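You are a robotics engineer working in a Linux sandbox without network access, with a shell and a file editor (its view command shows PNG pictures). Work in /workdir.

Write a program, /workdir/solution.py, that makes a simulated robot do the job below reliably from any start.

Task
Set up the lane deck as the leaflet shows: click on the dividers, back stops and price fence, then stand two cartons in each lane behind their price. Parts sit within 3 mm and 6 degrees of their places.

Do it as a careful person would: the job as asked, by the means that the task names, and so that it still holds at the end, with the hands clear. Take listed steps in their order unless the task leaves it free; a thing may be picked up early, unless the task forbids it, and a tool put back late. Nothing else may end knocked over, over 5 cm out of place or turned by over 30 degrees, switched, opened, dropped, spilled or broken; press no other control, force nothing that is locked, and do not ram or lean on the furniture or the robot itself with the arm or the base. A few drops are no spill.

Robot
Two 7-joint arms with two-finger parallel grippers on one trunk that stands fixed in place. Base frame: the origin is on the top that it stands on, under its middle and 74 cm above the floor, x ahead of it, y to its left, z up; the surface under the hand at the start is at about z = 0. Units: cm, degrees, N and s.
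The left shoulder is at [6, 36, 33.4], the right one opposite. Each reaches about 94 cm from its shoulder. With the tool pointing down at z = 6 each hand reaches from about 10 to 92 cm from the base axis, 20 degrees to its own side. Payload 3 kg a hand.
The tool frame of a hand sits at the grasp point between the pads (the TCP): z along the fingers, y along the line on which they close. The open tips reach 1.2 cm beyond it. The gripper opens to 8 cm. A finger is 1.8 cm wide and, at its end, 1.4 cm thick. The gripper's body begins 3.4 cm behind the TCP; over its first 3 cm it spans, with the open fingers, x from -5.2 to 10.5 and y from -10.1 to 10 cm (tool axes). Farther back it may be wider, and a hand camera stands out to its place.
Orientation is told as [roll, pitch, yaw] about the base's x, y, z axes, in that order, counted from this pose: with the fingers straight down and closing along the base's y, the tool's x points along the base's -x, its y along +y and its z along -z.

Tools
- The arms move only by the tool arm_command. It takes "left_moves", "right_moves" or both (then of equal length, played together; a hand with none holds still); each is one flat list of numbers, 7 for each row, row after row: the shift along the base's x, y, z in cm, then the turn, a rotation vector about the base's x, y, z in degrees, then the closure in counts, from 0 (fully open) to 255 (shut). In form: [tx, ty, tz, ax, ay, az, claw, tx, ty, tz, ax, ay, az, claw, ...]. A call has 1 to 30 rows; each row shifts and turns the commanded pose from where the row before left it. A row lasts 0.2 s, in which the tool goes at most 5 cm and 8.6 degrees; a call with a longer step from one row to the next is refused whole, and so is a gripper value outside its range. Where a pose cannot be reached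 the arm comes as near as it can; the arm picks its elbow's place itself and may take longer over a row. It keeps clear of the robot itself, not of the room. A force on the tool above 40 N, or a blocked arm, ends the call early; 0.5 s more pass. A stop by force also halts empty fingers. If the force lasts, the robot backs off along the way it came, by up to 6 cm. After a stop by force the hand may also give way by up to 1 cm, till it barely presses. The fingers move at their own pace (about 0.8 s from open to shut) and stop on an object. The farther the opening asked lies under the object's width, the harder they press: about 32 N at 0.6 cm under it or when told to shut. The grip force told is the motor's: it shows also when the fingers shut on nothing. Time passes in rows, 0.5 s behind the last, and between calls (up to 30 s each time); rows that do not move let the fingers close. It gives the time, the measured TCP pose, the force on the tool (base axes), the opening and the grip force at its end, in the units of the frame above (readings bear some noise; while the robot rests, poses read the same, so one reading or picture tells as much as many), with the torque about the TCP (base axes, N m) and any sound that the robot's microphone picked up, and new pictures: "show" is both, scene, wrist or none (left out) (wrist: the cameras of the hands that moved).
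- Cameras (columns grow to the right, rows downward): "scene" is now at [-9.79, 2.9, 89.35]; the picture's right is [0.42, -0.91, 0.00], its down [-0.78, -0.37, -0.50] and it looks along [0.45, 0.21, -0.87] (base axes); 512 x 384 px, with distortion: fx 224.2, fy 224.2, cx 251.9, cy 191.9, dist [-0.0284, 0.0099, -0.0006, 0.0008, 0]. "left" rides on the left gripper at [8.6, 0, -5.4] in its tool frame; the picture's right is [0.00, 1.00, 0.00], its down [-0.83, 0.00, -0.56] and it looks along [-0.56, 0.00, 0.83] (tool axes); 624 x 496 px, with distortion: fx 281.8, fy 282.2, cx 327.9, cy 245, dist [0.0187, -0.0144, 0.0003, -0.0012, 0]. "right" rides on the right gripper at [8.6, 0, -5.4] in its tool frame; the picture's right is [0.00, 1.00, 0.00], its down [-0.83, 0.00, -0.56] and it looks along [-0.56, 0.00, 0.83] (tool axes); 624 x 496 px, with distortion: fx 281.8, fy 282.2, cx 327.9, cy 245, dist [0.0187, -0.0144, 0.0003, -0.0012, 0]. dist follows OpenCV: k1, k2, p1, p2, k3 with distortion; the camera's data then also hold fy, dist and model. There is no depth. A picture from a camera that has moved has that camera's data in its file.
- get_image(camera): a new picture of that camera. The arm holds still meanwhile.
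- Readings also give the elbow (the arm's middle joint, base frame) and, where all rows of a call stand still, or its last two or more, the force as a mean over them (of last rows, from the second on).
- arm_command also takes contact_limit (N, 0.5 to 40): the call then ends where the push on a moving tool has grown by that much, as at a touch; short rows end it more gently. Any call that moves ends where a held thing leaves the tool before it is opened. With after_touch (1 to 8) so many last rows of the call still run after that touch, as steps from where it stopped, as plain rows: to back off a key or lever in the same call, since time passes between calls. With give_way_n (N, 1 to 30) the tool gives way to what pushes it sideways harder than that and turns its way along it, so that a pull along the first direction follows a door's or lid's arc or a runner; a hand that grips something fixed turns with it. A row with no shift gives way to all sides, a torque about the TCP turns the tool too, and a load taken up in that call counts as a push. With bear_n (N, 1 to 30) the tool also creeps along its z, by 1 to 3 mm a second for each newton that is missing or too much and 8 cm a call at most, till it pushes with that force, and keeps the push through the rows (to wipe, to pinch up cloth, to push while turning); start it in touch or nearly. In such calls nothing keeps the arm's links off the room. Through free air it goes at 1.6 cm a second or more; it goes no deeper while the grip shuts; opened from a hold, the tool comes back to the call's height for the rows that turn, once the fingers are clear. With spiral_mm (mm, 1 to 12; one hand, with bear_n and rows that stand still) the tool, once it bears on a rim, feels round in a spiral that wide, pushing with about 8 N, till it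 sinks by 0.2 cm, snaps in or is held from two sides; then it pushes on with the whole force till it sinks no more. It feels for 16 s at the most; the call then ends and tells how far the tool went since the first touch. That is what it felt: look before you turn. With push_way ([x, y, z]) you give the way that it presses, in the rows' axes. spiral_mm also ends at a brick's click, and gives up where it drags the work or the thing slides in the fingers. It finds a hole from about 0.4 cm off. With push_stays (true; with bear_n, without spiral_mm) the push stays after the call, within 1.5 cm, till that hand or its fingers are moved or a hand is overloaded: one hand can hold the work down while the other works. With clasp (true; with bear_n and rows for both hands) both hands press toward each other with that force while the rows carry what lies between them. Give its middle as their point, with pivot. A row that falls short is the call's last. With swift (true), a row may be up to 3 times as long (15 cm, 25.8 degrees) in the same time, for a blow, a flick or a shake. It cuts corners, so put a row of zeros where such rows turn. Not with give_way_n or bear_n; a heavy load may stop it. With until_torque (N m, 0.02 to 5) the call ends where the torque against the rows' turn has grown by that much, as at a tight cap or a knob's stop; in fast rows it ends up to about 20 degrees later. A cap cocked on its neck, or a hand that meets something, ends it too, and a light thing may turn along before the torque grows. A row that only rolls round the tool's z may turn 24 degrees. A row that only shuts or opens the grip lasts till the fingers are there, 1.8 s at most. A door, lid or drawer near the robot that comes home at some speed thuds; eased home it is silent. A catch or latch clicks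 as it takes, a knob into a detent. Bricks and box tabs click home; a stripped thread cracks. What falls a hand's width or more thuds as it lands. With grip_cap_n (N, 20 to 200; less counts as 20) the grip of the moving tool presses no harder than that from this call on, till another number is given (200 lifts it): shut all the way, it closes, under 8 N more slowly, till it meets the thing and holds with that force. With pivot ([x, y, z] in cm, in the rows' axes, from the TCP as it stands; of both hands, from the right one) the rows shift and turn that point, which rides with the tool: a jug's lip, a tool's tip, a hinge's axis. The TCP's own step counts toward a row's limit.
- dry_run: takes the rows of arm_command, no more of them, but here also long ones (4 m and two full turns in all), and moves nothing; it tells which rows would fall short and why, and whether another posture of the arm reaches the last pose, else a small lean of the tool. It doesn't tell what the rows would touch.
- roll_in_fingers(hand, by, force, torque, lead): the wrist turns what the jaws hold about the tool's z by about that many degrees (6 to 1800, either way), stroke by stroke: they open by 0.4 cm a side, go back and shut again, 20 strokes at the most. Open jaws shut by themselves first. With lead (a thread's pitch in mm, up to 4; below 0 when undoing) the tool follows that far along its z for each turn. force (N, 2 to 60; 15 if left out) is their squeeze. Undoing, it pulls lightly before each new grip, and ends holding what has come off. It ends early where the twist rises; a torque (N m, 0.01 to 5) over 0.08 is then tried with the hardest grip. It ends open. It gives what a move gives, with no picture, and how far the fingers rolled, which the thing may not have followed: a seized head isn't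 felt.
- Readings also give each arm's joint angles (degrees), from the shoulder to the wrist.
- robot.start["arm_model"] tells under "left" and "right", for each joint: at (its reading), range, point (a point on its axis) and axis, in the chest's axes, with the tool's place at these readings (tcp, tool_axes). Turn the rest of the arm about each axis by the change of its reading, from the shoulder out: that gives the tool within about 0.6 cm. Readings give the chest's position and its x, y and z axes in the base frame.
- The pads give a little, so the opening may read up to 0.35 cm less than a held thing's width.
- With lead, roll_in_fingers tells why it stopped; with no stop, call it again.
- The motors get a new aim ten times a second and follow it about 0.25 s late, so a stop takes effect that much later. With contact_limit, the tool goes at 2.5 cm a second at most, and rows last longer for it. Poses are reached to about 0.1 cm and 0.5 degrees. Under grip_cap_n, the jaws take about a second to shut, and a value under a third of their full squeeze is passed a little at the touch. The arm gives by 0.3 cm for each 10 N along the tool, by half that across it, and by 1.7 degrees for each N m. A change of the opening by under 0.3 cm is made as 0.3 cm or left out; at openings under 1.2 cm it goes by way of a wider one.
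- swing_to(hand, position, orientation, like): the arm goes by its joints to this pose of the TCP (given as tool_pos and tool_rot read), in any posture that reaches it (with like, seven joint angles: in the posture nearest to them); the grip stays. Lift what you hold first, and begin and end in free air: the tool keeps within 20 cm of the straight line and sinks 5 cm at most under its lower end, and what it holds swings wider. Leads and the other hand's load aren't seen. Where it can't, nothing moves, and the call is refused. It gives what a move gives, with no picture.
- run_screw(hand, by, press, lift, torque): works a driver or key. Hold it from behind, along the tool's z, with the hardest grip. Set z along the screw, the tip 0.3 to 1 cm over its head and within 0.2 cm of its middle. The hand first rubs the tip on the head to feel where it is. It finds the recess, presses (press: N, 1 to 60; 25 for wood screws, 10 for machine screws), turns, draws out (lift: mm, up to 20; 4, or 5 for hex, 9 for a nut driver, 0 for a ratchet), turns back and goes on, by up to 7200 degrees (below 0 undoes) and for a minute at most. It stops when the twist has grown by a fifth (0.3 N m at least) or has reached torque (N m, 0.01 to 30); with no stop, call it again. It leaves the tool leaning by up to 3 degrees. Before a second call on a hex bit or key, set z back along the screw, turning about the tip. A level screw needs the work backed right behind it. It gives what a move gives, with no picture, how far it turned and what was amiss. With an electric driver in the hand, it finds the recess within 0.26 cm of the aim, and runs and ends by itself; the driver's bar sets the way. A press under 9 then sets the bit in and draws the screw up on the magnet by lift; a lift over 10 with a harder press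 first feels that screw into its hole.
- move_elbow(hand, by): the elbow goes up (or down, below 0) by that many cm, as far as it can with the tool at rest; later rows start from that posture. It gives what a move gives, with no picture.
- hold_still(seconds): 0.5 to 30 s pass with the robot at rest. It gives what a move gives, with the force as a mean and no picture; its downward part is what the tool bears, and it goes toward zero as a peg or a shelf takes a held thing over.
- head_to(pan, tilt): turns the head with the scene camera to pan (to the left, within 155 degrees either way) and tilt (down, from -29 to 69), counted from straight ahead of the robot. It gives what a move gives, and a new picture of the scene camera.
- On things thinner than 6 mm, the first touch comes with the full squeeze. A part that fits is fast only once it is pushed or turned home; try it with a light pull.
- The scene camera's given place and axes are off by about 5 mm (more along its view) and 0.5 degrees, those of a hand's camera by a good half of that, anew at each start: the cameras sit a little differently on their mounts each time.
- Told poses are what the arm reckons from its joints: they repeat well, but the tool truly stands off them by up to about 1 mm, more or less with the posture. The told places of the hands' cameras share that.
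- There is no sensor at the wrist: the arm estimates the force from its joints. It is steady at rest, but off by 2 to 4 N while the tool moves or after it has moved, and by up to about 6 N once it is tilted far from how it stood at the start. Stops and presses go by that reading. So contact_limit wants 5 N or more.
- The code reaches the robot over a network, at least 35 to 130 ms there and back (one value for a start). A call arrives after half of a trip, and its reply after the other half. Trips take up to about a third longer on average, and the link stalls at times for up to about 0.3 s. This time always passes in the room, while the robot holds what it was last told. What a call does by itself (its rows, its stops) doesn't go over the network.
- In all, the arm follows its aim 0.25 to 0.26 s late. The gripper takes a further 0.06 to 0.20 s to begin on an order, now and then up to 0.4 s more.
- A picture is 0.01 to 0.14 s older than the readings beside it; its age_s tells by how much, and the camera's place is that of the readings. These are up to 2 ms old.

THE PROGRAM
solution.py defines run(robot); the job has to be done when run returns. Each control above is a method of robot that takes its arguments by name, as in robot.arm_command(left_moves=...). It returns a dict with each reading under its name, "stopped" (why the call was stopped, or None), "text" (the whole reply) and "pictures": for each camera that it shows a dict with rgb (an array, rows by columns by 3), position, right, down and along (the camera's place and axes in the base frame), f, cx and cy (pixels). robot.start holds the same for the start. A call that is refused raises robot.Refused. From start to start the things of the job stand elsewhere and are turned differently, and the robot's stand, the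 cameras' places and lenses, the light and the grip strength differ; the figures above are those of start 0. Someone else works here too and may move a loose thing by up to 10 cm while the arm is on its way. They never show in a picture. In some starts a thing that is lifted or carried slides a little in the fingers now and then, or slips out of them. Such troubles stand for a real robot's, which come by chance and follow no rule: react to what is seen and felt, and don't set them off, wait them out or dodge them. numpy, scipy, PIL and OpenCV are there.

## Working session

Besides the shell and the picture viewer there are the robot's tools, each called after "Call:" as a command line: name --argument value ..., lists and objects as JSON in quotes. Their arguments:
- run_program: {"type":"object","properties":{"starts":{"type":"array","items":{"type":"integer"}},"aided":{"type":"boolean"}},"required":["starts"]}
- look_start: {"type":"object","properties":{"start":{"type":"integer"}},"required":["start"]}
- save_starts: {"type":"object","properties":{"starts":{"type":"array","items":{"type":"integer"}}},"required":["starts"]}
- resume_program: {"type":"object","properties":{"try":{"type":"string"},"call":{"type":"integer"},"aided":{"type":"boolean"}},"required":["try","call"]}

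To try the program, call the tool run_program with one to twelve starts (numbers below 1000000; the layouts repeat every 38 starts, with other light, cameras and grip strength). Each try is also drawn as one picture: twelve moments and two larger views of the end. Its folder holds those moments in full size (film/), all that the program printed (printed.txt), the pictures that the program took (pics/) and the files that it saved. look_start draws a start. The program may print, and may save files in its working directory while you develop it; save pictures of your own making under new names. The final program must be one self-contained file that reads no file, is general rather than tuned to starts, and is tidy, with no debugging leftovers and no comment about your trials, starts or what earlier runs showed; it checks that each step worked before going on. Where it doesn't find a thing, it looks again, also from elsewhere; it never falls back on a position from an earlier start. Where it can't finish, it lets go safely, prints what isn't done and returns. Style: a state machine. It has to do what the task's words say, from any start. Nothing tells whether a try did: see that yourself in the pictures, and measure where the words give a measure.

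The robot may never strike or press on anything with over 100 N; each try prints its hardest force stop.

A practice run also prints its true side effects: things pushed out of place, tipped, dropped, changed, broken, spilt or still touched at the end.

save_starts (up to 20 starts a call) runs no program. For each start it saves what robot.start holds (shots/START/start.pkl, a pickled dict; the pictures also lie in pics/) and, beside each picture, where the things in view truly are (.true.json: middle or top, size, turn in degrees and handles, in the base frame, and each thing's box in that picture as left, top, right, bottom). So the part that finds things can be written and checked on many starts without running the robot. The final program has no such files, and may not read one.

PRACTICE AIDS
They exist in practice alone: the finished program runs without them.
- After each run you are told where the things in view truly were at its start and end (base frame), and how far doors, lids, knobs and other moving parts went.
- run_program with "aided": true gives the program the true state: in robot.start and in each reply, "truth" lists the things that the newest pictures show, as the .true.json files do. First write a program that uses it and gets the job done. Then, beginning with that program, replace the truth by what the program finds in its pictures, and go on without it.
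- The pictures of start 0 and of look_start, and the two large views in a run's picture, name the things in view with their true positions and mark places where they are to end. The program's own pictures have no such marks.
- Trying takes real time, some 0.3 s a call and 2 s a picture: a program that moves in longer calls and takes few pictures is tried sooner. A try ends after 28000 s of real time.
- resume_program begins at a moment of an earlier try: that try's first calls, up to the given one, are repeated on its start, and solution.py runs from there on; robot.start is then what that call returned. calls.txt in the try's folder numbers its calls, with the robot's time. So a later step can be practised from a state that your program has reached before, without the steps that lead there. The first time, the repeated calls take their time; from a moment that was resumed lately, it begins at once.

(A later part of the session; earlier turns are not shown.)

```bash
cd /workdir && ls && wc -l src/*.py && cat build.sh && sed -n 1,400p src/e_plan.py
```

```text
__pycache__
bak
build.sh
dev
mk.sh
pics
runs
shots
solution.py
src
start0
tmp
    94 src/a_geometry.py
   175 src/b_deck.py
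    79 src/c_shapes.py
   529 src/c_sight.py
   278 src/d_arm.py
   408 src/e_plan.py
   470 src/f_job.py
  2033 total
cd /workdir; cat src/a_geometry.py src/b_deck.py src/c_shapes.py src/c_sight.py src/d_arm.py src/e_plan.py src/f_job.py > solution.py
if [ "$1" != final ]; then cat dev/hooks.py >> solution.py; fi
python3 -m py_compile solution.py && wc -l solution.py


# ---------------------------------------------------------------------------------------- planning

TABLE_BOX = box(-60, 140, -130, 130, -5, 0)
WALL_BOX = box(39, 60, -130, 100, 0, 150)
APPROACH = 5.0


class Grip:
    """A way to hold a part: the tool's pose in the part's frame, its way out in its own, and the openings."""

    def __init__(self, tool, width, cost=0.0, way_out=-Z, openings=None):
        self.tool, self.width, self.cost, self.way_out = tool, width, cost, way_out
        self.before, self.after = openings or (max(width + 1.3, 2.0), max(width + 0.7, 1.4))
        self.hand_before, self.hand_after = hand_boxes(self.before), hand_boxes(self.after)
        self.stands = tool[2, 2] < -0.4 and moved(tool, CUBE @ self.hand_after[:, :3, :3].swapaxes(1, 2)
                                                  + self.hand_after[:, None, :3, 3])[..., 2].min() > 0.15

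    def backed(self, tool, distance=APPROACH):
        return tool @ shift(*distance * self.way_out)


def grips(kind, across, width, points, leans=range(0, 360, 15), towards=-Z):
    """Grips that close along one axis at points (x, y, z, cost), leaning about that axis."""
    found = []
    for (*point, cost), lean, closing in itertools.product(points, leans, (across, -across)):
        fingers = moved(spin(*lean * across), towards)
        found.append(Grip(pose(point, np.array([np.cross(closing, fingers), closing, fingers]).T), width, cost))
    gaps = clearance([grip.tool @ grip.hand_after for grip in found], kind.shape.boxes)
    return [grip for grip, gap in zip(found, gaps) if gap > 0.09]


def top_grips(kind, across, width, points, lean):
    """Grips on a standing part, which the hand leaves straight upwards."""
    return [Grip(grip.tool, width, grip.cost + (math.degrees(math.acos(min(1, -grip.tool[2, 2]))) / 30) ** 2, grip.tool[2, :3])
            for grip in grips(kind, across, width, points, range(-lean, lean + 1, 15)) if grip.stands]


OPEN_HAND, SHUT_HAND = (Grip(TOOL_DOWN, opening, openings=(opening, opening)) for opening in (FULL_OPENING, 0.0))
ALONG_DIVIDER, ALONG_FENCE = (0, -2, 2, -4, 4), (-1.6, 1.6, -6, 6, -10, 10)
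TOP_GRIPS = {
    DIVIDER: top_grips(DIVIDER, Y, 0.3, [(x, 0, z, abs(x) / 2 + z - 3.1) for x in ALONG_DIVIDER for z in (3.1, 3.6, 4.1)], 45),
    STOP: top_grips(STOP, X, 0.4, [(-1.1, 0, 5.0, 0), (-1.1, 0, 5.5, 0.4)], 30)
    + top_grips(STOP, Y, 4.2, [(-1.1, 0, 5.4, 1.0), (-1.1, 0, 5.8, 1.4)], 45),
    FENCE: top_grips(FENCE, X, 0.3, [(-0.65, y, z, z - 2.9 + abs(y) / 4) for y in ALONG_FENCE for z in (2.9, 3.4, 3.9)], 30)}
ALL_GRIPS = {
    DIVIDER: grips(DIVIDER, Y, 0.3, [(x, 0, z, abs(x) / 8 + z / 2 - 1.3) for x in (*ALONG_DIVIDER, -5.5, 5.5) for z in (2.6, 3.6)])
    + grips(DIVIDER, Y, 1.6, [(x, 0, z, 0.5 - z) for x in (*ALONG_DIVIDER, -5.5, 5.5) for z in (0.3, -0.4)])
    + [grip for side in (1, -1) for grip in grips(DIVIDER, Z, FOOT, [(x, 1.5 * side, FOOT / 2, 1) for x in (*ALONG_DIVIDER, -5.2, 5.2)],
                                                  [0], -side * Y)],
    STOP: grips(STOP, X, 0.4, [(-1.1, y, z, 0) for y in (0, -1.4, 1.4) for z in (4.6, 5.2)])
    + grips(STOP, Y, 4.2, [(0.4, 0, 0.4, 0), (1.0, 0, 0.4, 0.4), (-0.7, 0, 0.6, 0.2), (-1.4, 0, 0.6, 0.5), (-1.1, 0, 3, 1), (-1.1, 0, 5, 1)])
    + grips(STOP, Z, FOOT, [(0.8, y, FOOT / 2, 0.5) for y in (-1.6, 1.6)], towards=-X),
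    FENCE: grips(FENCE, X, 0.3, [(-0.65, y, z, abs(y) / 4 + z - 2.6) for y in ALONG_FENCE for z in (2.6, 3.6)])
    + grips(FENCE, Z, FOOT, [(x, y, FOOT / 2, abs(y) / 4) for x in (0.9, 1.2) for y in ALONG_FENCE], towards=-X)
    + grips(FENCE, X, 1.6, [(0, y, z, abs(y) / 4 + 0.5 - z) for y in ALONG_FENCE for z in (0.3, -0.4)])
    + grips(FENCE, Z, 3.4, [(x, y, 1.7, abs(y) / 4 + 1) for x in (-0.7, -1.3) for y in ALONG_FENCE], (-15, 0, 15), X)
    + grips(FENCE, spin(y=27)[2, :3], 3.75, [(-0.95, y, 1.21, abs(y) / 4 + 2) for y in ALONG_FENCE], [0], spin(y=27)[0, :3])}
for carton, (_, depth, height) in zip(CARTONS, LANES):
    TOP_GRIPS[carton] = (top_grips(carton, Y, CARTON_WIDTH, [(0, 0, height - down, 1.3 - down) for down in (1.3, 0.7, 0.2)], 45)
                         + top_grips(carton, X, depth, [(0, 0, height - down, 2.3 - down) for down in (1.3, 0.0)], 45))
    ALL_GRIPS[carton] = (
        grips(carton, Y, CARTON_WIDTH, [(x * depth, 0, z, abs(x)) for x in (0, -0.25, 0.25, -0.5, 0.5) for z in (0.9, height / 2, height - 0.9)])
        + grips(carton, X, depth, [(0, y, z, abs(y) / 6) for y in (0, -1.7, 1.7) for z in (0.9, height / 2, height - 0.9)]))


def crowding(first, second):
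    """What it costs that the boxes of one arm come near those of the other."""
    gaps = clearance(first, second, far=7.0)
    return np.where(gaps > 2, 7 - gaps, np.inf)


class Place:
    """Where one part belongs, and its rank in the order of the work."""

    def __init__(self, name, kind, frame, rank):
        self.name, self.kind, self.frame, self.rank = name, kind, frame, rank


def leaflet_steps(deck):
    """The places, step by step as the leaflet has them; low cartons go first, to leave the fingers room."""
    ranks = itertools.count()

    def place(name, kind, x, y):
        return Place(name, kind, deck @ shift(x, y, DECK_TOP), next(ranks))

    def row(name, ahead):
        return [place(f'{name} {CARTONS[lane].name}', CARTONS[lane],
                      LANE_FRONT + 0.2 + 0.3 * ahead + (ahead + 0.5) * LANES[lane][1], LANE_Y[lane])
                for lane in np.argsort([height for _, _, height in LANES])]

    return [[place(f'divider {at + 1}', DIVIDER, 0, DIVIDER_Y[at]) for at in reversed(range(len(DIVIDER_Y)))],
            [place(f'back stop {at + 1}', STOP, STOP_X[at], LANE_Y[at]) for at in reversed(range(len(LANES)))],
            [place('price fence', FENCE, FENCE_X, 0)], row('rear', 1), row('front', 0)]


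class Move:
    """One part's way, in one hand, to a goal: its place, or a spot on the table."""

    def __init__(self, arm, thing, grip, goal, place=None, cost=0.0):
        self.arm, self.thing, self.grip, self.goal, self.place, self.cost = arm, thing, grip, goal, place, cost
        self.hold, self.tries = grip.tool, 0
        self.tool_at_lift = self.target = None

    @property
    def grasp(self):
        return self.thing.frame @ self.hold

    @property
    def held(self):
        """The part's pose, reckoned from the hand's."""
        return self.arm.tool @ inverse(self.hold)

    @property
    def body(self):
        """The boxes of the hand and its load, in the tool's frame."""
        return np.concatenate([hand_boxes(self.grip.width), inverse(self.hold) @ self.thing.kind.shape.boxes])


class Handover(Move):
    """A fallen part's way to a pose in the air, in which the other hand can take it by its top."""


class Push(Move):
    """A part's way before the fingers, which go from the start to the end."""

    def __init__(self, arm, thing, fingers, start, end, goal, cost):
        grip = Grip(inverse(thing.frame) @ start, fingers.width, 0, start[2, :3], (fingers.width,) * 2)
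        super().__init__(arm, thing, grip, goal, None, cost)
        self.end = end


def cheapest_first(moves):
    return sorted(moves, key=lambda move: move.cost)


class Room:
    """What stands where, and the ways between."""

    def __init__(self, arms, deck):
        self.arms, self.deck, self.things, self.unseen, self.failed_grasps = arms, deck, [], [], []
        self.fixtures = [Thing(HEAD_POLE, shift()), *(Thing(ARM_FOOT, shift(*arm.chain.shoulder[:2])) for arm in arms)]
        self.columns = [shift(*arm.chain.shoulder[:2]) @ box(-7, 7, -7, 7, 0, 22) for arm in arms]
        self.clutter = [deck @ box(-25, 39, -55, 50, 0, 9), deck @ box(22, 39, -35, 35, 0, 27), deck @ box(-30, 39, -130, -55, 0, 20)]

    def others(self, thing=None):
        return [other for other in (*self.things, *self.fixtures, Thing(DECK, self.deck)) if other is not thing]

    def obstacles(self, without=None):
        return np.concatenate([[TABLE_BOX, self.deck @ WALL_BOX, *self.clutter, *self.unseen, *self.columns],
                               *(other.boxes for other in self.others(without))])

    @staticmethod
    def reach_costs(arm, tools, options, obstacles, taking=True):
        """What it costs the arm to come to, or leave, each of these poses with these grips (inf: it can't)."""
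        tools, obstacles = np.array(tools), np.array([*obstacles, *arm.keep_out])
        hands = np.array([grip.hand_before if taking else grip.hand_after for grip in options])
        ways_out = (tools[:, :3, :3] @ np.array([grip.way_out for grip in options])[..., None])[..., 0]
        costs = np.zeros(len(tools))
        for distance, whole_arm in ((0, False), (APPROACH / 2, False), (APPROACH, False), (0, True), (APPROACH, True)):
            left = np.flatnonzero(np.isfinite(costs))
            if not len(left):
                break
            poses = tools[left]
            poses[:, :3, 3] += distance * ways_out[left]
            if whole_arm:
                joints, strain = arm.chain.solve(poses)
                links = arm.chain.link_boxes(joints)[:, 1:]
                costs[left] += np.where(clearance(links, obstacles, far=0.1) > 0, strain / 2, np.inf)
                costs[left] += (6 - clearance(links, arm.keep_out[:1], far=6)) / 3
            else:
                gaps = clearance(poses[:, None] @ hands[left], obstacles, far=1.0)
                costs[left] += np.where(gaps > 0.12, (1 if distance else 2) * (1 - gaps) ** 2, np.inf)
        return costs

    @staticmethod
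    def route(arm, start, goal, body, obstacles, margin, joints=None, pace=3.8):
        """The lowest way up, across and down on which the boxes of the body keep the margin, or None."""
        def gaps(path):
            bodies = np.array(path)[:, None] @ body
            return np.minimum(clearance(bodies, obstacles[~tall], margin + 0.1), clearance(bodies, obstacles[tall], margin + 0.1) + slack)

        obstacles = np.array([*obstacles, *arm.keep_out])
        tall = obstacles[:, 2, 3] + np.abs(obstacles[:, 2, :3]).sum(1) > 50
        slack = margin + 0.3 - clearance(np.array([start, goal])[:, None] @ body, obstacles[tall], margin + 0.3).min()
        least = min(0.3, gaps([start, goal]).min()) - 0.1
        for floor in np.arange(min(start[2, 3], goal[2, 3]), 50, 1.0):
            ends = [raised(end, max(0, floor - end[2, 3])) for end in (start, goal)]
            if gaps(ends).min() < margin:
                continue
            first = arm.chain.solve(ends[:1], None if joints is None else joints[None])[0][0]
            across = arm.chain.sweep(*ends, first, arm.chain.solve(ends[1:])[0][0], pace)
            between = [pose((a[:3, 3] + b[:3, 3]) / 2, b[:3, :3]) for a, b in zip([ends[0], *across], across)]
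            if gaps(across + between).min() < margin:
                continue
            path = line(start, ends[0], 2.0) + across + line(ends[1], goal, 2.0)
            angles, strain = arm.chain.solve(path)
            if gaps(path).min() > least and np.isfinite(strain).all() and \
                    clearance(arm.chain.link_boxes(angles)[:, 1:], obstacles, far=0.1).min() > 0:
                return path
        return None

    def hover(self, move):
        """The tool's pose over the goal at which the load is still clear of all round it."""
        heights = np.arange(0 if isinstance(move, Handover) else 1.8, 14, 0.5)
        gaps = clearance([raised(move.goal, height) @ move.thing.kind.shape.boxes for height in heights], self.obstacles(move.thing))
        return raised(move.goal @ move.hold, heights[np.argmax(gaps > 1.0)])

    def takes(self, arm, thing, options=None):
        """The grips with which the arm can take the thing, as (cost, grip), the cheapest first."""
        options = options or (TOP_GRIPS if thing.upright else ALL_GRIPS)[thing.kind]
        tools = thing.frame @ np.array([grip.tool for grip in options])
        costs = [grip.cost for grip in options] + self.reach_costs(arm, tools, options, self.obstacles(thing))
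        costs += 0 if thing.upright else 3 * (1 + tools[:, 2, 2])
        for tool in [tool for which, tool in self.failed_grasps if which is arm]:
            costs += 4 * np.exp(-(((tools - tool) * (3, 3, 3, 0.4)) ** 2).sum((1, 2)) / 2)
        return [(costs[at], options[at]) for at in np.argsort(costs) if np.isfinite(costs[at])]

    def endings(self, arm, thing, takes, goals, goal_costs, place=None):
        """The moves that set the thing down at one of the goals, from takes given as (cost, grip)."""
        found = []
        for cost, grip in takes[:max(12, 300 // len(goals))] if len(goals) else ():
            costs = cost + goal_costs + self.reach_costs(arm, goals @ grip.tool, [grip] * len(goals), self.obstacles(thing), False)
            found += [Move(arm, thing, grip, goal, place, cost) for goal, cost in zip(goals, costs) if np.isfinite(cost)]
        return found

    def moves(self, thing, goals, goal_costs, place=None):
        """The moves that stand the thing at one of the goals, the cheapest first."""
        found = []
        for arm in self.arms:
            takes = [(cost, grip) for cost, grip in self.takes(arm, thing) if grip.stands]
            if place and thing.kind not in CARTONS:
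                takes = [(cost + grip.cost, grip) for cost, grip in takes if np.abs(grip.tool[:2, 3]).max() < 2.1]
            found += self.endings(arm, thing, takes, goals, goal_costs, place)
        return cheapest_first(found)

    def placings(self, thing, place):
        """The moves that bring the standing thing to the place, the cheapest first."""
        goals = np.array(place.kind.twins(place.frame))
        turns = np.array([apart(thing.frame, goal)[1] for goal in goals])
        return self.moves(thing, goals, turns / 120 + apart(thing.frame, place.frame)[0] / 15, place)

    def handovers(self, giver, thing, takes):
        """The moves that hold the thing out to the other hand, from takes given as (cost, grip)."""
        tops, obstacles, pairs = TOP_GRIPS[thing.kind], self.obstacles(thing), []
        for cost, grip in takes[:40]:
            costs = crowding([top.tool @ top.hand_before for top in tops], grip.tool @ grip.hand_after)
            costs += [cost + top.cost / 2 for top in tops]
            pairs += [(costs[at], grip, tops[at]) for at in np.argsort(costs)[:2] if np.isfinite(costs[at])]
        return [move for cost, grip, top in sorted(pairs, key=lambda pair: pair[0])[:8]
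                for move in self.meetings(giver, thing, grip, top, cost, obstacles)]

    def meetings(self, giver, thing, grip, top, cost, obstacles):
        """The best handovers from one grip to another, with the two hands leaning towards each other."""
        between = unit(grip.tool[:3, 2] + top.tool[:3, 2] + 0.01 * top.tool[:3, 0])
        tips = [pose(rotation=Rotation.align_vectors([-Z], [unit(between + bias * top.tool[:3, 2])])[0].as_matrix()) for bias in (0, 1)]
        turns = [spin(z=yaw) @ tip @ shift(*-thing.kind.shape.middle) for tip in tips for yaw in range(0, 360, 30)]
        turns = [turn for turn in turns if (turn @ (grip.tool - top.tool))[1, 2] * giver.side <= 0]
        frames = np.array([shift(*point) @ turn for point in grid((26, 36, 44), (-12, 0, 12), (14, 20)).reshape(-1, 3) for turn in turns])
        costs = cost + frames[:, 2, 3] / 6 + self.reach_costs(giver, frames @ grip.tool, [grip] * len(frames), obstacles, False)
        frames, costs = frames[np.isfinite(costs)], costs[np.isfinite(costs)]
        if not len(frames):
            return []
        costs += self.reach_costs(giver.partner, frames @ top.tool, [top] * len(frames), obstacles)
        costs += 3 - clearance(shift(z=-14) @ frames[:, None] @ thing.kind.shape.boxes, obstacles[1:]).clip(0)
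        links = [arm.chain.link_boxes(arm.chain.solve(frames @ one.tool)[0]) for arm, one in ((giver, grip), (giver.partner, top))]
        costs += crowding(*links)
        return [Handover(giver, thing, grip, frames[at], None, costs[at]) for at in np.argsort(costs)[:3] if np.isfinite(costs[at])]

    def receptions(self, given):
        """The moves by which the free hand can take the part that the other one holds out, the cheapest first."""
        arm, thing, giver_boxes = given.arm.partner, given.thing, given.arm.boxes()
        moves = [Move(arm, thing, grip, thing.frame, None, cost / 2 + crowding([thing.frame @ grip.tool @ grip.hand_before], giver_boxes)[0])
                 for cost, grip in self.takes(arm, thing, TOP_GRIPS[thing.kind])]
        return cheapest_first([move for move in moves if np.isfinite(move.cost)])[:15]

    def fits(self, move):
        """Whether the hand, as it holds the part now, has room at the goal."""
        grip = Grip(move.hold, move.grip.width, 0, move.grip.way_out)
        return bool(self.endings(move.arm, move.thing, [(0, grip)], np.array([move.goal]), 0))

    def spots(self, thing, tip=np.eye(4), away_from=()):
        """Poses in which the thing, turned so, may rest on the free table, and how awkward each is."""
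        spots = np.array([(x, y, yaw) for x in (-14, -6, 2, 9, 12, 15) for y in range(-42, 43, 6) for yaw in range(-180, 180, 45)])
        frames = np.array([self.deck @ shift(x, y) @ spin(z=yaw) for x, y, yaw in spots]) @ thing.kind.resting(tip)
        gaps = clearance(frames[:, None] @ thing.kind.shape.boxes, self.obstacles(thing)[1:], far=6)
        costs = np.linalg.norm(frames[:, :3, 3] - thing.middle, axis=1) / 20 + (6 - gaps) / 2 + np.abs(spots[:, 1]) / 30
        costs += np.abs(spots[:, 2]) / 180 * (tip[2, 2] == 1)
        for point in away_from:
            gaps[np.linalg.norm(frames[:, :3, 3] - point, axis=1) < 17] = 0
        best = [at for at in np.argsort(costs) if gaps[at] > 2][:120]
        return frames[best], costs[best]

    def pushes(self, thing):
        """The ways to shove the thing to where it is easier to grip, the cheapest first."""
        fingers, obstacles, found = OPEN_HAND if thing.kind is FENCE else SHUT_HAND, self.obstacles(thing), []
        if thing.kind is FENCE:
            ways = [(0, aside, 1.55 + lean / 100, lean, 0) for lean in (0, 3, 6, 10) for aside in (0, -1.5, 1.5, -3, 3)]
        else:
            ways = [(heading, 0, thing.lowest + height, 0, yaw)
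                    for heading in range(0, 360, 45) for height in (1.55, 2.2, 3.2) for yaw in range(0, 360, 90)]
        for heading, group in itertools.groupby(ways, key=lambda way: way[0]):
            course = shift(*thing.middle[:2]) @ pose(rotation=self.deck[:3, :3]) @ spin(z=heading)
            lanes = np.array([[course @ shift(behind, aside, height) @ spin(y=-lean) @ spin(z=yaw) @ TOOL_DOWN
                               for behind in np.arange(10, -14, -0.1)] for _, aside, height, lean, yaw in group])

            def meeting(frame, gap):
                gaps = [clearance(lane[:, None] @ fingers.hand_before, frame @ thing.kind.shape.boxes, 1) for lane in lanes]
                return np.array([lane[np.argmax(gap > along)] for lane, along in zip(lanes, gaps)])

            local, starts = inverse(course) @ thing.frame, meeting(thing.frame, 0.4)
            squared = spin(z=math.degrees(math.atan(local[0, 1] / local[1, 1])) if thing.kind is FENCE else 0)
            start_costs = [self.reach_costs(arm, starts, [fingers] * len(lanes), self.obstacles()) for arm in self.arms]
            for distance in np.arange(1.5, 12, 0.5 if thing.kind is FENCE else 1.5) if np.isfinite(start_costs).any() else ():
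                goal = course @ shift(-distance) @ squared @ local
                room = clearance([raised(goal, 0.3) @ thing.kind.shape.boxes], obstacles)[0]
                if room < -0.3:
                    break
                ends = meeting(goal, 0)
                afterwards = min([20, *(cost for arm in self.arms for cost, _ in self.suppose(thing, goal, self.takes, arm, thing))])
                for arm, costs in zip(self.arms, start_costs):
                    costs = costs + self.reach_costs(arm, ends, [fingers] * len(lanes), obstacles) + afterwards + distance / 10
                    found += [Push(arm, thing, fingers, start, end, goal, cost + abs(moved(inverse(course), end[:3, 3])[1]) / 5)
                              for start, end, cost in zip(starts, ends, costs) if np.isfinite(cost) and apart(start, end)[0] > 1]
        return cheapest_first(found)

    @staticmethod
    def suppose(thing, frame, question, *arguments):
        """The answer to the question if the thing stood in that pose."""
        true_frame, thing.frame = thing.frame, frame
        answer = question(*arguments)
        thing.frame = true_frame
        return answer

    def rightings(self, thing, away_from=()):
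        """Moves that stand the thing on the free table or, if it has fallen, hand it over to be stood there."""
        yield from self.moves(thing, *self.spots(thing, away_from=away_from))[:200:8]
        if not thing.upright:
            yield from cheapest_first([move for arm in self.arms for move in self.handovers(arm, thing, self.takes(arm, thing))])[:12]

    def layings(self, thing):
        """Moves that lay the fallen thing, as it is, on the free table where it can be righted."""
        spots = self.spots(thing, pose(rotation=thing.frame[:3, :3]))
        moves = cheapest_first([move for arm in self.arms for move in self.endings(arm, thing, self.takes(arm, thing), *spots)])
        tried = []
        for move in moves:
            if len(tried) < 8 and not any(np.less(apart(move.goal, goal), (15, 30)).all() for goal in [thing.frame, *tried]):
                tried.append(move.goal)
                if self.suppose(thing, thing.kind.laid_down(move.goal), lambda: any(self.rightings(thing))):
                    yield from [other for other in moves if other.goal is move.goal or np.allclose(other.goal, move.goal)][:3]

    def shifts(self, thing, away_from=()):
        """Moves that bring the thing nearer to standing free on the table."""
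        yield from self.rightings(thing, away_from)
        if not thing.upright:
            yield from self.layings(thing)

    def options(self, place):
        """Moves that help to fill the place, the most direct first."""
        loose = [thing for thing in self.things if not thing.place]
        on_deck = [thing for thing in loose if clearance([thing.boxes], [self.deck @ DECK_BOX @ np.diag((1, 1, 12, 1))])[0] < 0]
        intruders = [thing for thing in on_deck if clearance([thing.boxes], place.frame @ place.kind.shape.boxes)[0] < 0.1]
        fitting = [thing for thing in loose if thing.kind is place.kind and set(intruders) <= {thing}]
        for thing in on_deck:
            if thing in fitting and thing.upright:
                yield from self.placings(thing, place)[:6]
            yield from self.shifts(thing)
        for thing in on_deck:
            yield from self.pushes(thing)[:6]
        moves = [move for thing in fitting if thing.upright for move in self.placings(thing, place)]
        yield from sorted(moves, key=lambda move: move.cost + move.arm.parked)[:12]
        for thing in sorted(fitting, key=lambda thing: not thing.upright):
            for move in self.shifts(thing):
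                if not thing.upright or not thing.is_at(move.goal, 3, 20) and self.suppose(thing, move.goal, self.placings, thing, place):
                    yield move
            if thing.kind is FENCE:
                yield from self.pushes(thing)[:6]
        cramped = [thing.middle for thing in (intruders or fitting)[:1]] + [place.frame[:3, 3]]
        movable = loose + [thing for thing in self.things if thing.kind in CARTONS and thing.place and thing.place.rank > place.rank]
        gaps = [np.linalg.norm(thing.middle - cramped, axis=1).min() for thing in movable]
        for thing in [movable[at] for at in np.argsort(gaps) if 0 < gaps[at] < 15]:
            yield from self.shifts(thing, cramped)
        for thing in fitting:
            yield from self.pushes(thing)[:6]

    def onward(self, move):
        """Other ends for a move whose part is in the hand: standing on the table, in the other hand, or laid down."""
        arm, thing = move.arm, move.thing
        takes = [(0, Grip(move.hold, move.grip.width, 0, move.grip.way_out))]
        avoided = [move.goal[:3, 3]] if move.tries > 1 and not move.place else []
        yield from cheapest_first(self.endings(arm, thing, takes, *self.spots(thing, away_from=avoided)))[:20]
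        if move.tries < 2:
            yield from cheapest_first(self.handovers(arm, thing, takes))
        for tip in [pose(rotation=(move.tool_at_lift @ inverse(move.hold))[:3, :3]), *thing.kind.rests[1:]]:
            yield from cheapest_first(self.endings(arm, thing, takes, *self.spots(thing, pose(rotation=tip[:3, :3]), avoided)))[:10]

    def sights(self, arm, target, distance, pitch, yaw):
        """Poses of the tool from which its camera looks at the target, those nearest the wish first."""
        options = grid(pitch + np.arange(-30, 31, 10), (-20, 0, 20), yaw + np.arange(-45, 46, 15)).reshape(-1, 3)
```

```bash
cd /workdir && sed -n 400,420p src/e_plan.py && cat src/d_arm.py
```

```text
        options = grid(pitch + np.arange(-30, 31, 10), (-20, 0, 20), yaw + np.arange(-45, 46, 15)).reshape(-1, 3)
        tools = Rotation.from_euler('yxz', options, degrees=True).as_matrix()
        tools = np.array([pose(rotation=rotation) for rotation in tools]) @ TOOL_DOWN
        cameras = tools @ CAMERA_ON_TOOL
        tools[:, :3, 3] = target - distance * cameras[:, :3, :3] @ unit(np.array([0, -0.16, 1])) - cameras[:, :3, 3]
        costs = self.reach_costs(arm, tools, [OPEN_HAND] * len(tools), self.obstacles())
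        costs += (((options - (pitch, 0, yaw)) / (15, 15, 25)) ** 2).sum(1)
        costs[clearance(tools[:, None] @ hand_boxes(FULL_OPENING), self.obstacles()) < 2.5] = np.inf
        return [tools[at] for at in np.argsort(costs)[:5] if np.isfinite(costs[at])]


# ---------------------------------------------------------------------------------------- the arms

TOOL_DOWN = np.diag([-1.0, 1.0, -1.0, 1.0])
CAMERA_ON_TOOL = pose((8.6, 0, -5.4), unit(np.array([[0, 1, 0], [-0.83, 0, -0.56], [-0.56, 0, 0.83]])).T)
FULL_OPENING = 8.0
HAND_BODY = np.array([
    box(-2.1, 2.1, -10.4, 10.4, -10.3, -3.3),       # palm
    box(-5.4, 3.3, -2.0, 2.0, -10.3, -4.2),         # block beside the palm
    box(7.3, 11.5, -2.4, 2.4, -8.5, -4.4),          # camera
    box(2.0, 8.0, -1.2, 1.2, -10.3, -6.0),          # its stalk
    box(-5.5, 5.5, -5.5, 5.5, -29.0, -10.3)])       # flange and wrist


def finger_boxes(opening):
    half = opening / 2
    return np.array([box(-wide, wide, side * (half + inner), side * (half + outer), *span)
                     for side in (1, -1)
                     for wide, inner, outer, span in ((0.9, 0.0, 1.45, (0.0, 1.25)), (1.0, 0.0, 1.85, (-1.0, 0.0)),
                                                      (1.1, 0.1, 2.6, (-3.4, -1.0)))])


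def hand_boxes(opening):
    return np.concatenate([finger_boxes(opening), HAND_BODY])


def tool_pose(position, roll_pitch_yaw):
    return pose(position, Rotation.from_euler('xyz', roll_pitch_yaw, degrees=True).as_matrix()) @ TOOL_DOWN


def yaw_and_lean(tools):
    """Splits tool orientations into a turn about the vertical and a lean (rotation vector) before it."""
    quaternion = Rotation.from_matrix((tools @ TOOL_DOWN)[..., :3, :3]).as_quat()
    yaw = 2 * np.degrees(np.arctan2(quaternion[..., 2], quaternion[..., 3]))
    upright = Rotation.from_rotvec(np.multiply.outer(yaw, (0, 0, 1)), degrees=True)
    return yaw, (upright.inv() * Rotation.from_quat(quaternion)).as_rotvec(degrees=True)


class Chain:
    """The kinematics of one arm."""

    def __init__(self, model, start):
        chest = pose(start['chest position'], np.array(start['chest axes']).T)
        self.zero, self.limits = np.array(model['at']), np.array(model['range'])
        self.points = moved(chest, model['point'])
        self.axes = unit(np.array(model['axis']) @ chest[:3, :3].T)
        self.tool = chest @ pose(model['tcp'], np.array(model['tool_axes']).T)
        self.shoulder = self.points[0]
        self.sense = np.sign(self.axes[0, 2])

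    def forward(self, joints):
        """The tool's pose and the joints' points and axes, for rows of joint angles."""
        angles = np.radians(joints - self.zero)[..., None, None]
        turn, place = np.eye(3), np.zeros((len(joints), 3))
        points, axes = [], []
        for index, (point, axis) in enumerate(zip(self.points, self.axes)):
            cross = np.cross(np.eye(3), axis)
            points.append(place + turn @ point)
            turn = turn @ (np.eye(3) + np.sin(angles[:, index]) * cross + (1 - np.cos(angles[:, index])) * (cross @ cross))
            place = points[-1] - turn @ point
            axes.append(turn @ axis)
        frames = np.tile(np.eye(4), (len(joints), 1, 1))
        frames[:, :3, :3], frames[:, :3, 3] = turn, place
        return frames @ self.tool, np.stack(points, 1), np.stack(axes, 1)

    def bearing(self, tools):
        """The direction from the shoulder to the wrist."""
        wrist = tools[..., :3, 3] - 20 * tools[..., :3, 2] - self.shoulder
        return np.degrees(np.arctan2(wrist[..., 1], wrist[..., 0]))

    def solve(self, tools, seeds=None):
        """Joint angles with the elbow up for these poses, and the strain of each (inf: out of reach)."""
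        tools = np.asarray(tools)
        low, high = self.limits[:, 0] + 4, self.limits[:, 1] - 4
        if seeds is None:
            bearing = self.bearing(tools)
            seeds = np.tile([0.0, 15, 0, 120, 0, 45, 0], (len(tools), 1))
            seeds[:, 0] = self.sense * bearing
            seeds[:, 6] = wrap(self.sense * (bearing - yaw_and_lean(tools)[0]), self.limits[6].mean())
        joints = np.clip(seeds, low, high)
        for iteration in range(36):
            reached, points, axes = self.forward(joints)
            turn = Rotation.from_matrix(tools[:, :3, :3] @ reached[:, :3, :3].transpose(0, 2, 1)).as_rotvec()
            error = np.c_[tools[:, :3, 3] - reached[:, :3, 3], 20 * turn]
            jacobian = np.concatenate([np.cross(axes, reached[:, None, :3, 3] - points), 20 * axes], 2)
            jacobian = np.radians(jacobian.transpose(0, 2, 1))
            pull = 0.5 * (np.clip(joints, low + 6, high - 6) - joints)
            pull[:, 2] -= 0.08 * joints[:, 2]
            pull *= iteration < 30
            rest = error[..., None] - jacobian @ pull[..., None]
            gram = jacobian @ jacobian.transpose(0, 2, 1) + 3e-4 * np.eye(6)
            step = pull + (jacobian.transpose(0, 2, 1) @ np.linalg.solve(gram, rest))[..., 0]
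            joints = np.clip(joints + step / np.maximum(1, np.abs(step).max(1, keepdims=True) / 15), low, high)
        margin = np.minimum(joints - low, high - joints)
        margin[:, 3] = np.minimum(2 * margin[:, 3], joints[:, 3] - 35)
        drop = np.maximum(0, self.shoulder[2] + 12 - points[:, 3, 2])
        strain = (np.maximum(0, 1 - margin / 20) ** 2).sum(1) * 3 + (joints[:, 2] / 45) ** 2 + (drop / 8) ** 2
        return joints, np.where((np.linalg.norm(error, axis=1) < 0.05) & (margin[:, 3] >= 0), strain, np.inf)

    def link_boxes(self, joints):
        """Boxes round the upper arm, the forearm and the wrist."""
        _, points, axes = self.forward(joints)
        wrist_end = points[:, 6] + axes[:, 6] * ((points[:, 5] - points[:, 6]) * axes[:, 6]).sum(1, keepdims=True)
        links = ((points[:, 1], points[:, 3], axes[:, 3], 8.0), (points[:, 3], points[:, 4], axes[:, 3], 8.5),
                 (points[:, 5], wrist_end, axes[:, 5], 6.0))
        boxes = np.tile(np.eye(4), (len(joints), len(links), 1, 1))
        for index, (first, second, across, radius) in enumerate(links):
            along = unit(second - first)
            columns = ((second - first) / 2 + 5.5 * along, radius * across, radius * np.cross(along, across))
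            boxes[:, index, :3] = np.stack(columns + ((first + second) / 2,), axis=2)
        return boxes

    def sweep(self, first, second, first_joints, second_joints, pace=3.8):
        """Poses from one to the other, round the shoulder and the way that the wrist can turn."""
        ends = np.array([first, second])
        yaw, lean = yaw_and_lean(ends)
        yaw = wrap(yaw, self.bearing(ends) - self.sense * np.array([first_joints[6], second_joints[6]]))
        way = np.linspace(*ends[:, :3, 3], 400) - self.shoulder
        radius = np.hypot(way[:, :1], way[:, 1:2])
        way[:, :2] *= np.maximum(1, np.linspace(*np.minimum(radius[[0, -1]], 38), 400) / radius)
        gone = np.r_[0, np.cumsum(np.linalg.norm(np.diff(way, axis=0), axis=1) + 1e-9)]
        turns = np.c_[yaw, lean]
        count = math.ceil(max(gone[-1] / pace, np.linalg.norm(turns[1] - turns[0]) / 7.5, 1))
        places = np.transpose([np.interp(np.linspace(0, gone[-1], count + 1), gone, column) for column in way.T])
        return [shift(*self.shoulder + place) @ spin(z=turn[0]) @ spin(*turn[1:]) @ TOOL_DOWN
                for place, turn in zip(places, np.linspace(*turns, count + 1))][1:]


def raised(frame, height):
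    return shift(z=height) @ frame


def line(first, second, pace=3.8):
    """Poses on the straight way from one to the other, one for each row."""
    step = step_between(first, second)
    length, angle = apart(first, second)
    count = math.ceil(max(length / pace, angle / (2 * pace)) - 1e-3)
    return [pose(first[:3, 3] + share * step[:3], (spin(*share * step[3:]) @ first)[:3, :3])
            for share in np.linspace(0, 1, count + 1)[1:]]


class Arm:
    """One arm with its gripper and its camera."""

    def __init__(self, robot, name, readings):
        self.robot, self.name, self.readings = robot, name, readings
        self.chain = Chain(robot.start['arm_model'][name], robot.start)
        self.side = np.sign(self.chain.shoulder[1])
        self.rest = tool_pose(self.chain.shoulder + (6, 54 * self.side, 6), (0, 0, 70 * self.side))
        self.ready = tool_pose(self.chain.shoulder + (42, -8 * self.side, 10), (0, 0, 0))
        self.aim, self.claw, self.halted, self.last_sound = self.tool, 0, False, None
        self.mount, self.table = np.eye(4), None
        self.partner, self.waiting = None, False

    def read(self, what):
        return np.array(self.readings[f'{self.name}_{what}'], float)

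    @property
    def tool(self):
        return tool_pose(self.read('tool_pos'), self.read('tool_rot'))

    @property
    def joints(self):
        return self.read('joint angles')

    @property
    def opening(self):
        return float(self.read('gripper_width'))

    @property
    def parked(self):
        return apart(self.tool, self.rest)[0] < 5

    def boxes(self):
        return np.concatenate([self.tool @ hand_boxes(self.opening), self.chain.link_boxes(self.joints[None])[0]])

    def hand_as_thing(self):
        return Thing(Kind('hand', Shape(*(moved(part, CUBE) for part in hand_boxes(self.opening))), PALE, [], False, 1), self.tool)

    @property
    def keep_out(self):
        """The room that the other arm takes up: its shoulder or, while it waits in a handover, all of it."""
        shoulder = shift(*self.partner.chain.shoulder[:2]) @ box(-12, 12, -11, 11, 0, 70)
        return [shoulder, *(self.partner.boxes() if self.partner.waiting else ())]

    @property
    def drift(self):
        """How far the joints stand off the posture with the elbow over the hand."""
        joints, strain = self.chain.solve([self.tool])
        return self.joints - joints[0] if np.isfinite(strain[0]) else np.zeros(7)

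    def rows(self, path):
        return [value for a, b in zip([self.aim, *path], path) for value in (*step_between(a, b).tolist(), self.claw)]

    def send(self, path, **options):
        """Sends one row for each pose, and notes whether a part is heard to snap on or to pop off."""
        reply = self.robot.arm_command(**{f'{self.name}_moves': self.rows(path)}, **options)
        self.readings.update(reply)
        fell_short = 'out of reach' in reply['text'] and np.greater(apart(self.tool, path[-1]), (0.3, 2)).any()
        self.halted = bool(reply['stopped']) or fell_short
        self.aim = self.tool if self.halted else path[-1]
        for sound in re.findall(r'\b(snap|pop)', str(reply.get('heard'))):
            self.last_sound = sound

    def follow(self, path, **options):
        """Goes along the poses through free air; false if the arm was halted on the way."""
        for at in range(0, len(path), 30):
            self.send(path[at:at + 30], **options)
            if self.halted:
                return False
            # What the arm stands off its aim is made up for in the next rows; small misses would only make it hunt.
            distance, angle = apart(self.aim, self.tool)
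            if distance < 0.5 and angle < 1.0 or at + 30 >= len(path):
                self.aim = pose((self.tool if distance > 0.07 else self.aim)[:3, 3], (self.tool if angle > 0.55 else self.aim)[:3, :3])
        return True

    def go(self, target, pace=3.8, **options):
        return self.follow(line(self.aim, target, pace), **options)

    def can_follow(self, path):
        corners = np.unique(np.linspace(0, len(path) - 1, 30).round().astype(int))
        try:
            reply = self.robot.dry_run(**{f'{self.name}_moves': self.rows([path[at] for at in corners])})
        except self.robot.Refused:
            return False
        return 'every row is in reach' in reply['text']

    def set_opening(self, opening):
        """Sets the opening that the fingers go to with the next rows."""
        self.claw = int(np.clip(round(255 * (1 - opening / FULL_OPENING)), 0, 255))

    def move_fingers(self, opening):
        self.set_opening(opening)
        self.send([self.aim])

    def press(self):
        """From a light touch, pushes down harder and harder till a snap is heard, giving way to the sides."""
        for depth in (0.8, 0.16, 0.16, 0.16, 0.16):
            aside = 0.012 * self.read('ft_force')[:2] * (depth < 0.8)
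            self.send(line(self.aim, shift(*aside, -depth) @ self.aim, 0.16))
            if self.last_sound == 'snap' or self.halted or self.read('ft_force')[2] > 25:
                break
        self.ease()

    def feel_round(self):
        """Bears down in a spiral till the load sinks in."""
        self.send([self.aim] * 3, bear_n=20, spiral_mm=4, push_way=[0, 0, -1])
        self.aim = self.tool
        self.ease()

    def ease(self):
        """Takes the downward push off the tool."""
        self.send([raised(self.aim, self.tool[2, 3] - self.aim[2, 3])])

    def raise_elbow(self):
        """Brings the elbow back over the hand, with the tool at rest."""
        sag = self.chain.forward(self.joints[None] - self.drift)[1][0, 3, 2] - self.read('elbow')[2]
        if sag > 2:
            self.readings.update(self.robot.move_elbow(hand=self.name, by=sag))

    def untwist(self):
        """Swings the joints to their plain posture; this takes free air all round the hand."""
        if np.abs(self.drift).max() > 15:
            try:
                self.readings.update(self.robot.swing_to(
                    hand=self.name, position=self.read('tool_pos').tolist(), orientation=self.read('tool_rot').tolist(),
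                    like=(self.joints - self.drift).tolist()))
                self.aim = self.tool
            except self.robot.Refused:
                print(f'the {self.name} arm keeps its posture')

    def picture(self, deck):
        picture = self.robot.get_image(camera=self.name)['pictures'][self.name]
        view = View(picture, self.mount, self.tool @ hand_boxes(self.opening)[:7])
        if self.table is not None:
            classify(view, self.table, deck)
        return view
```

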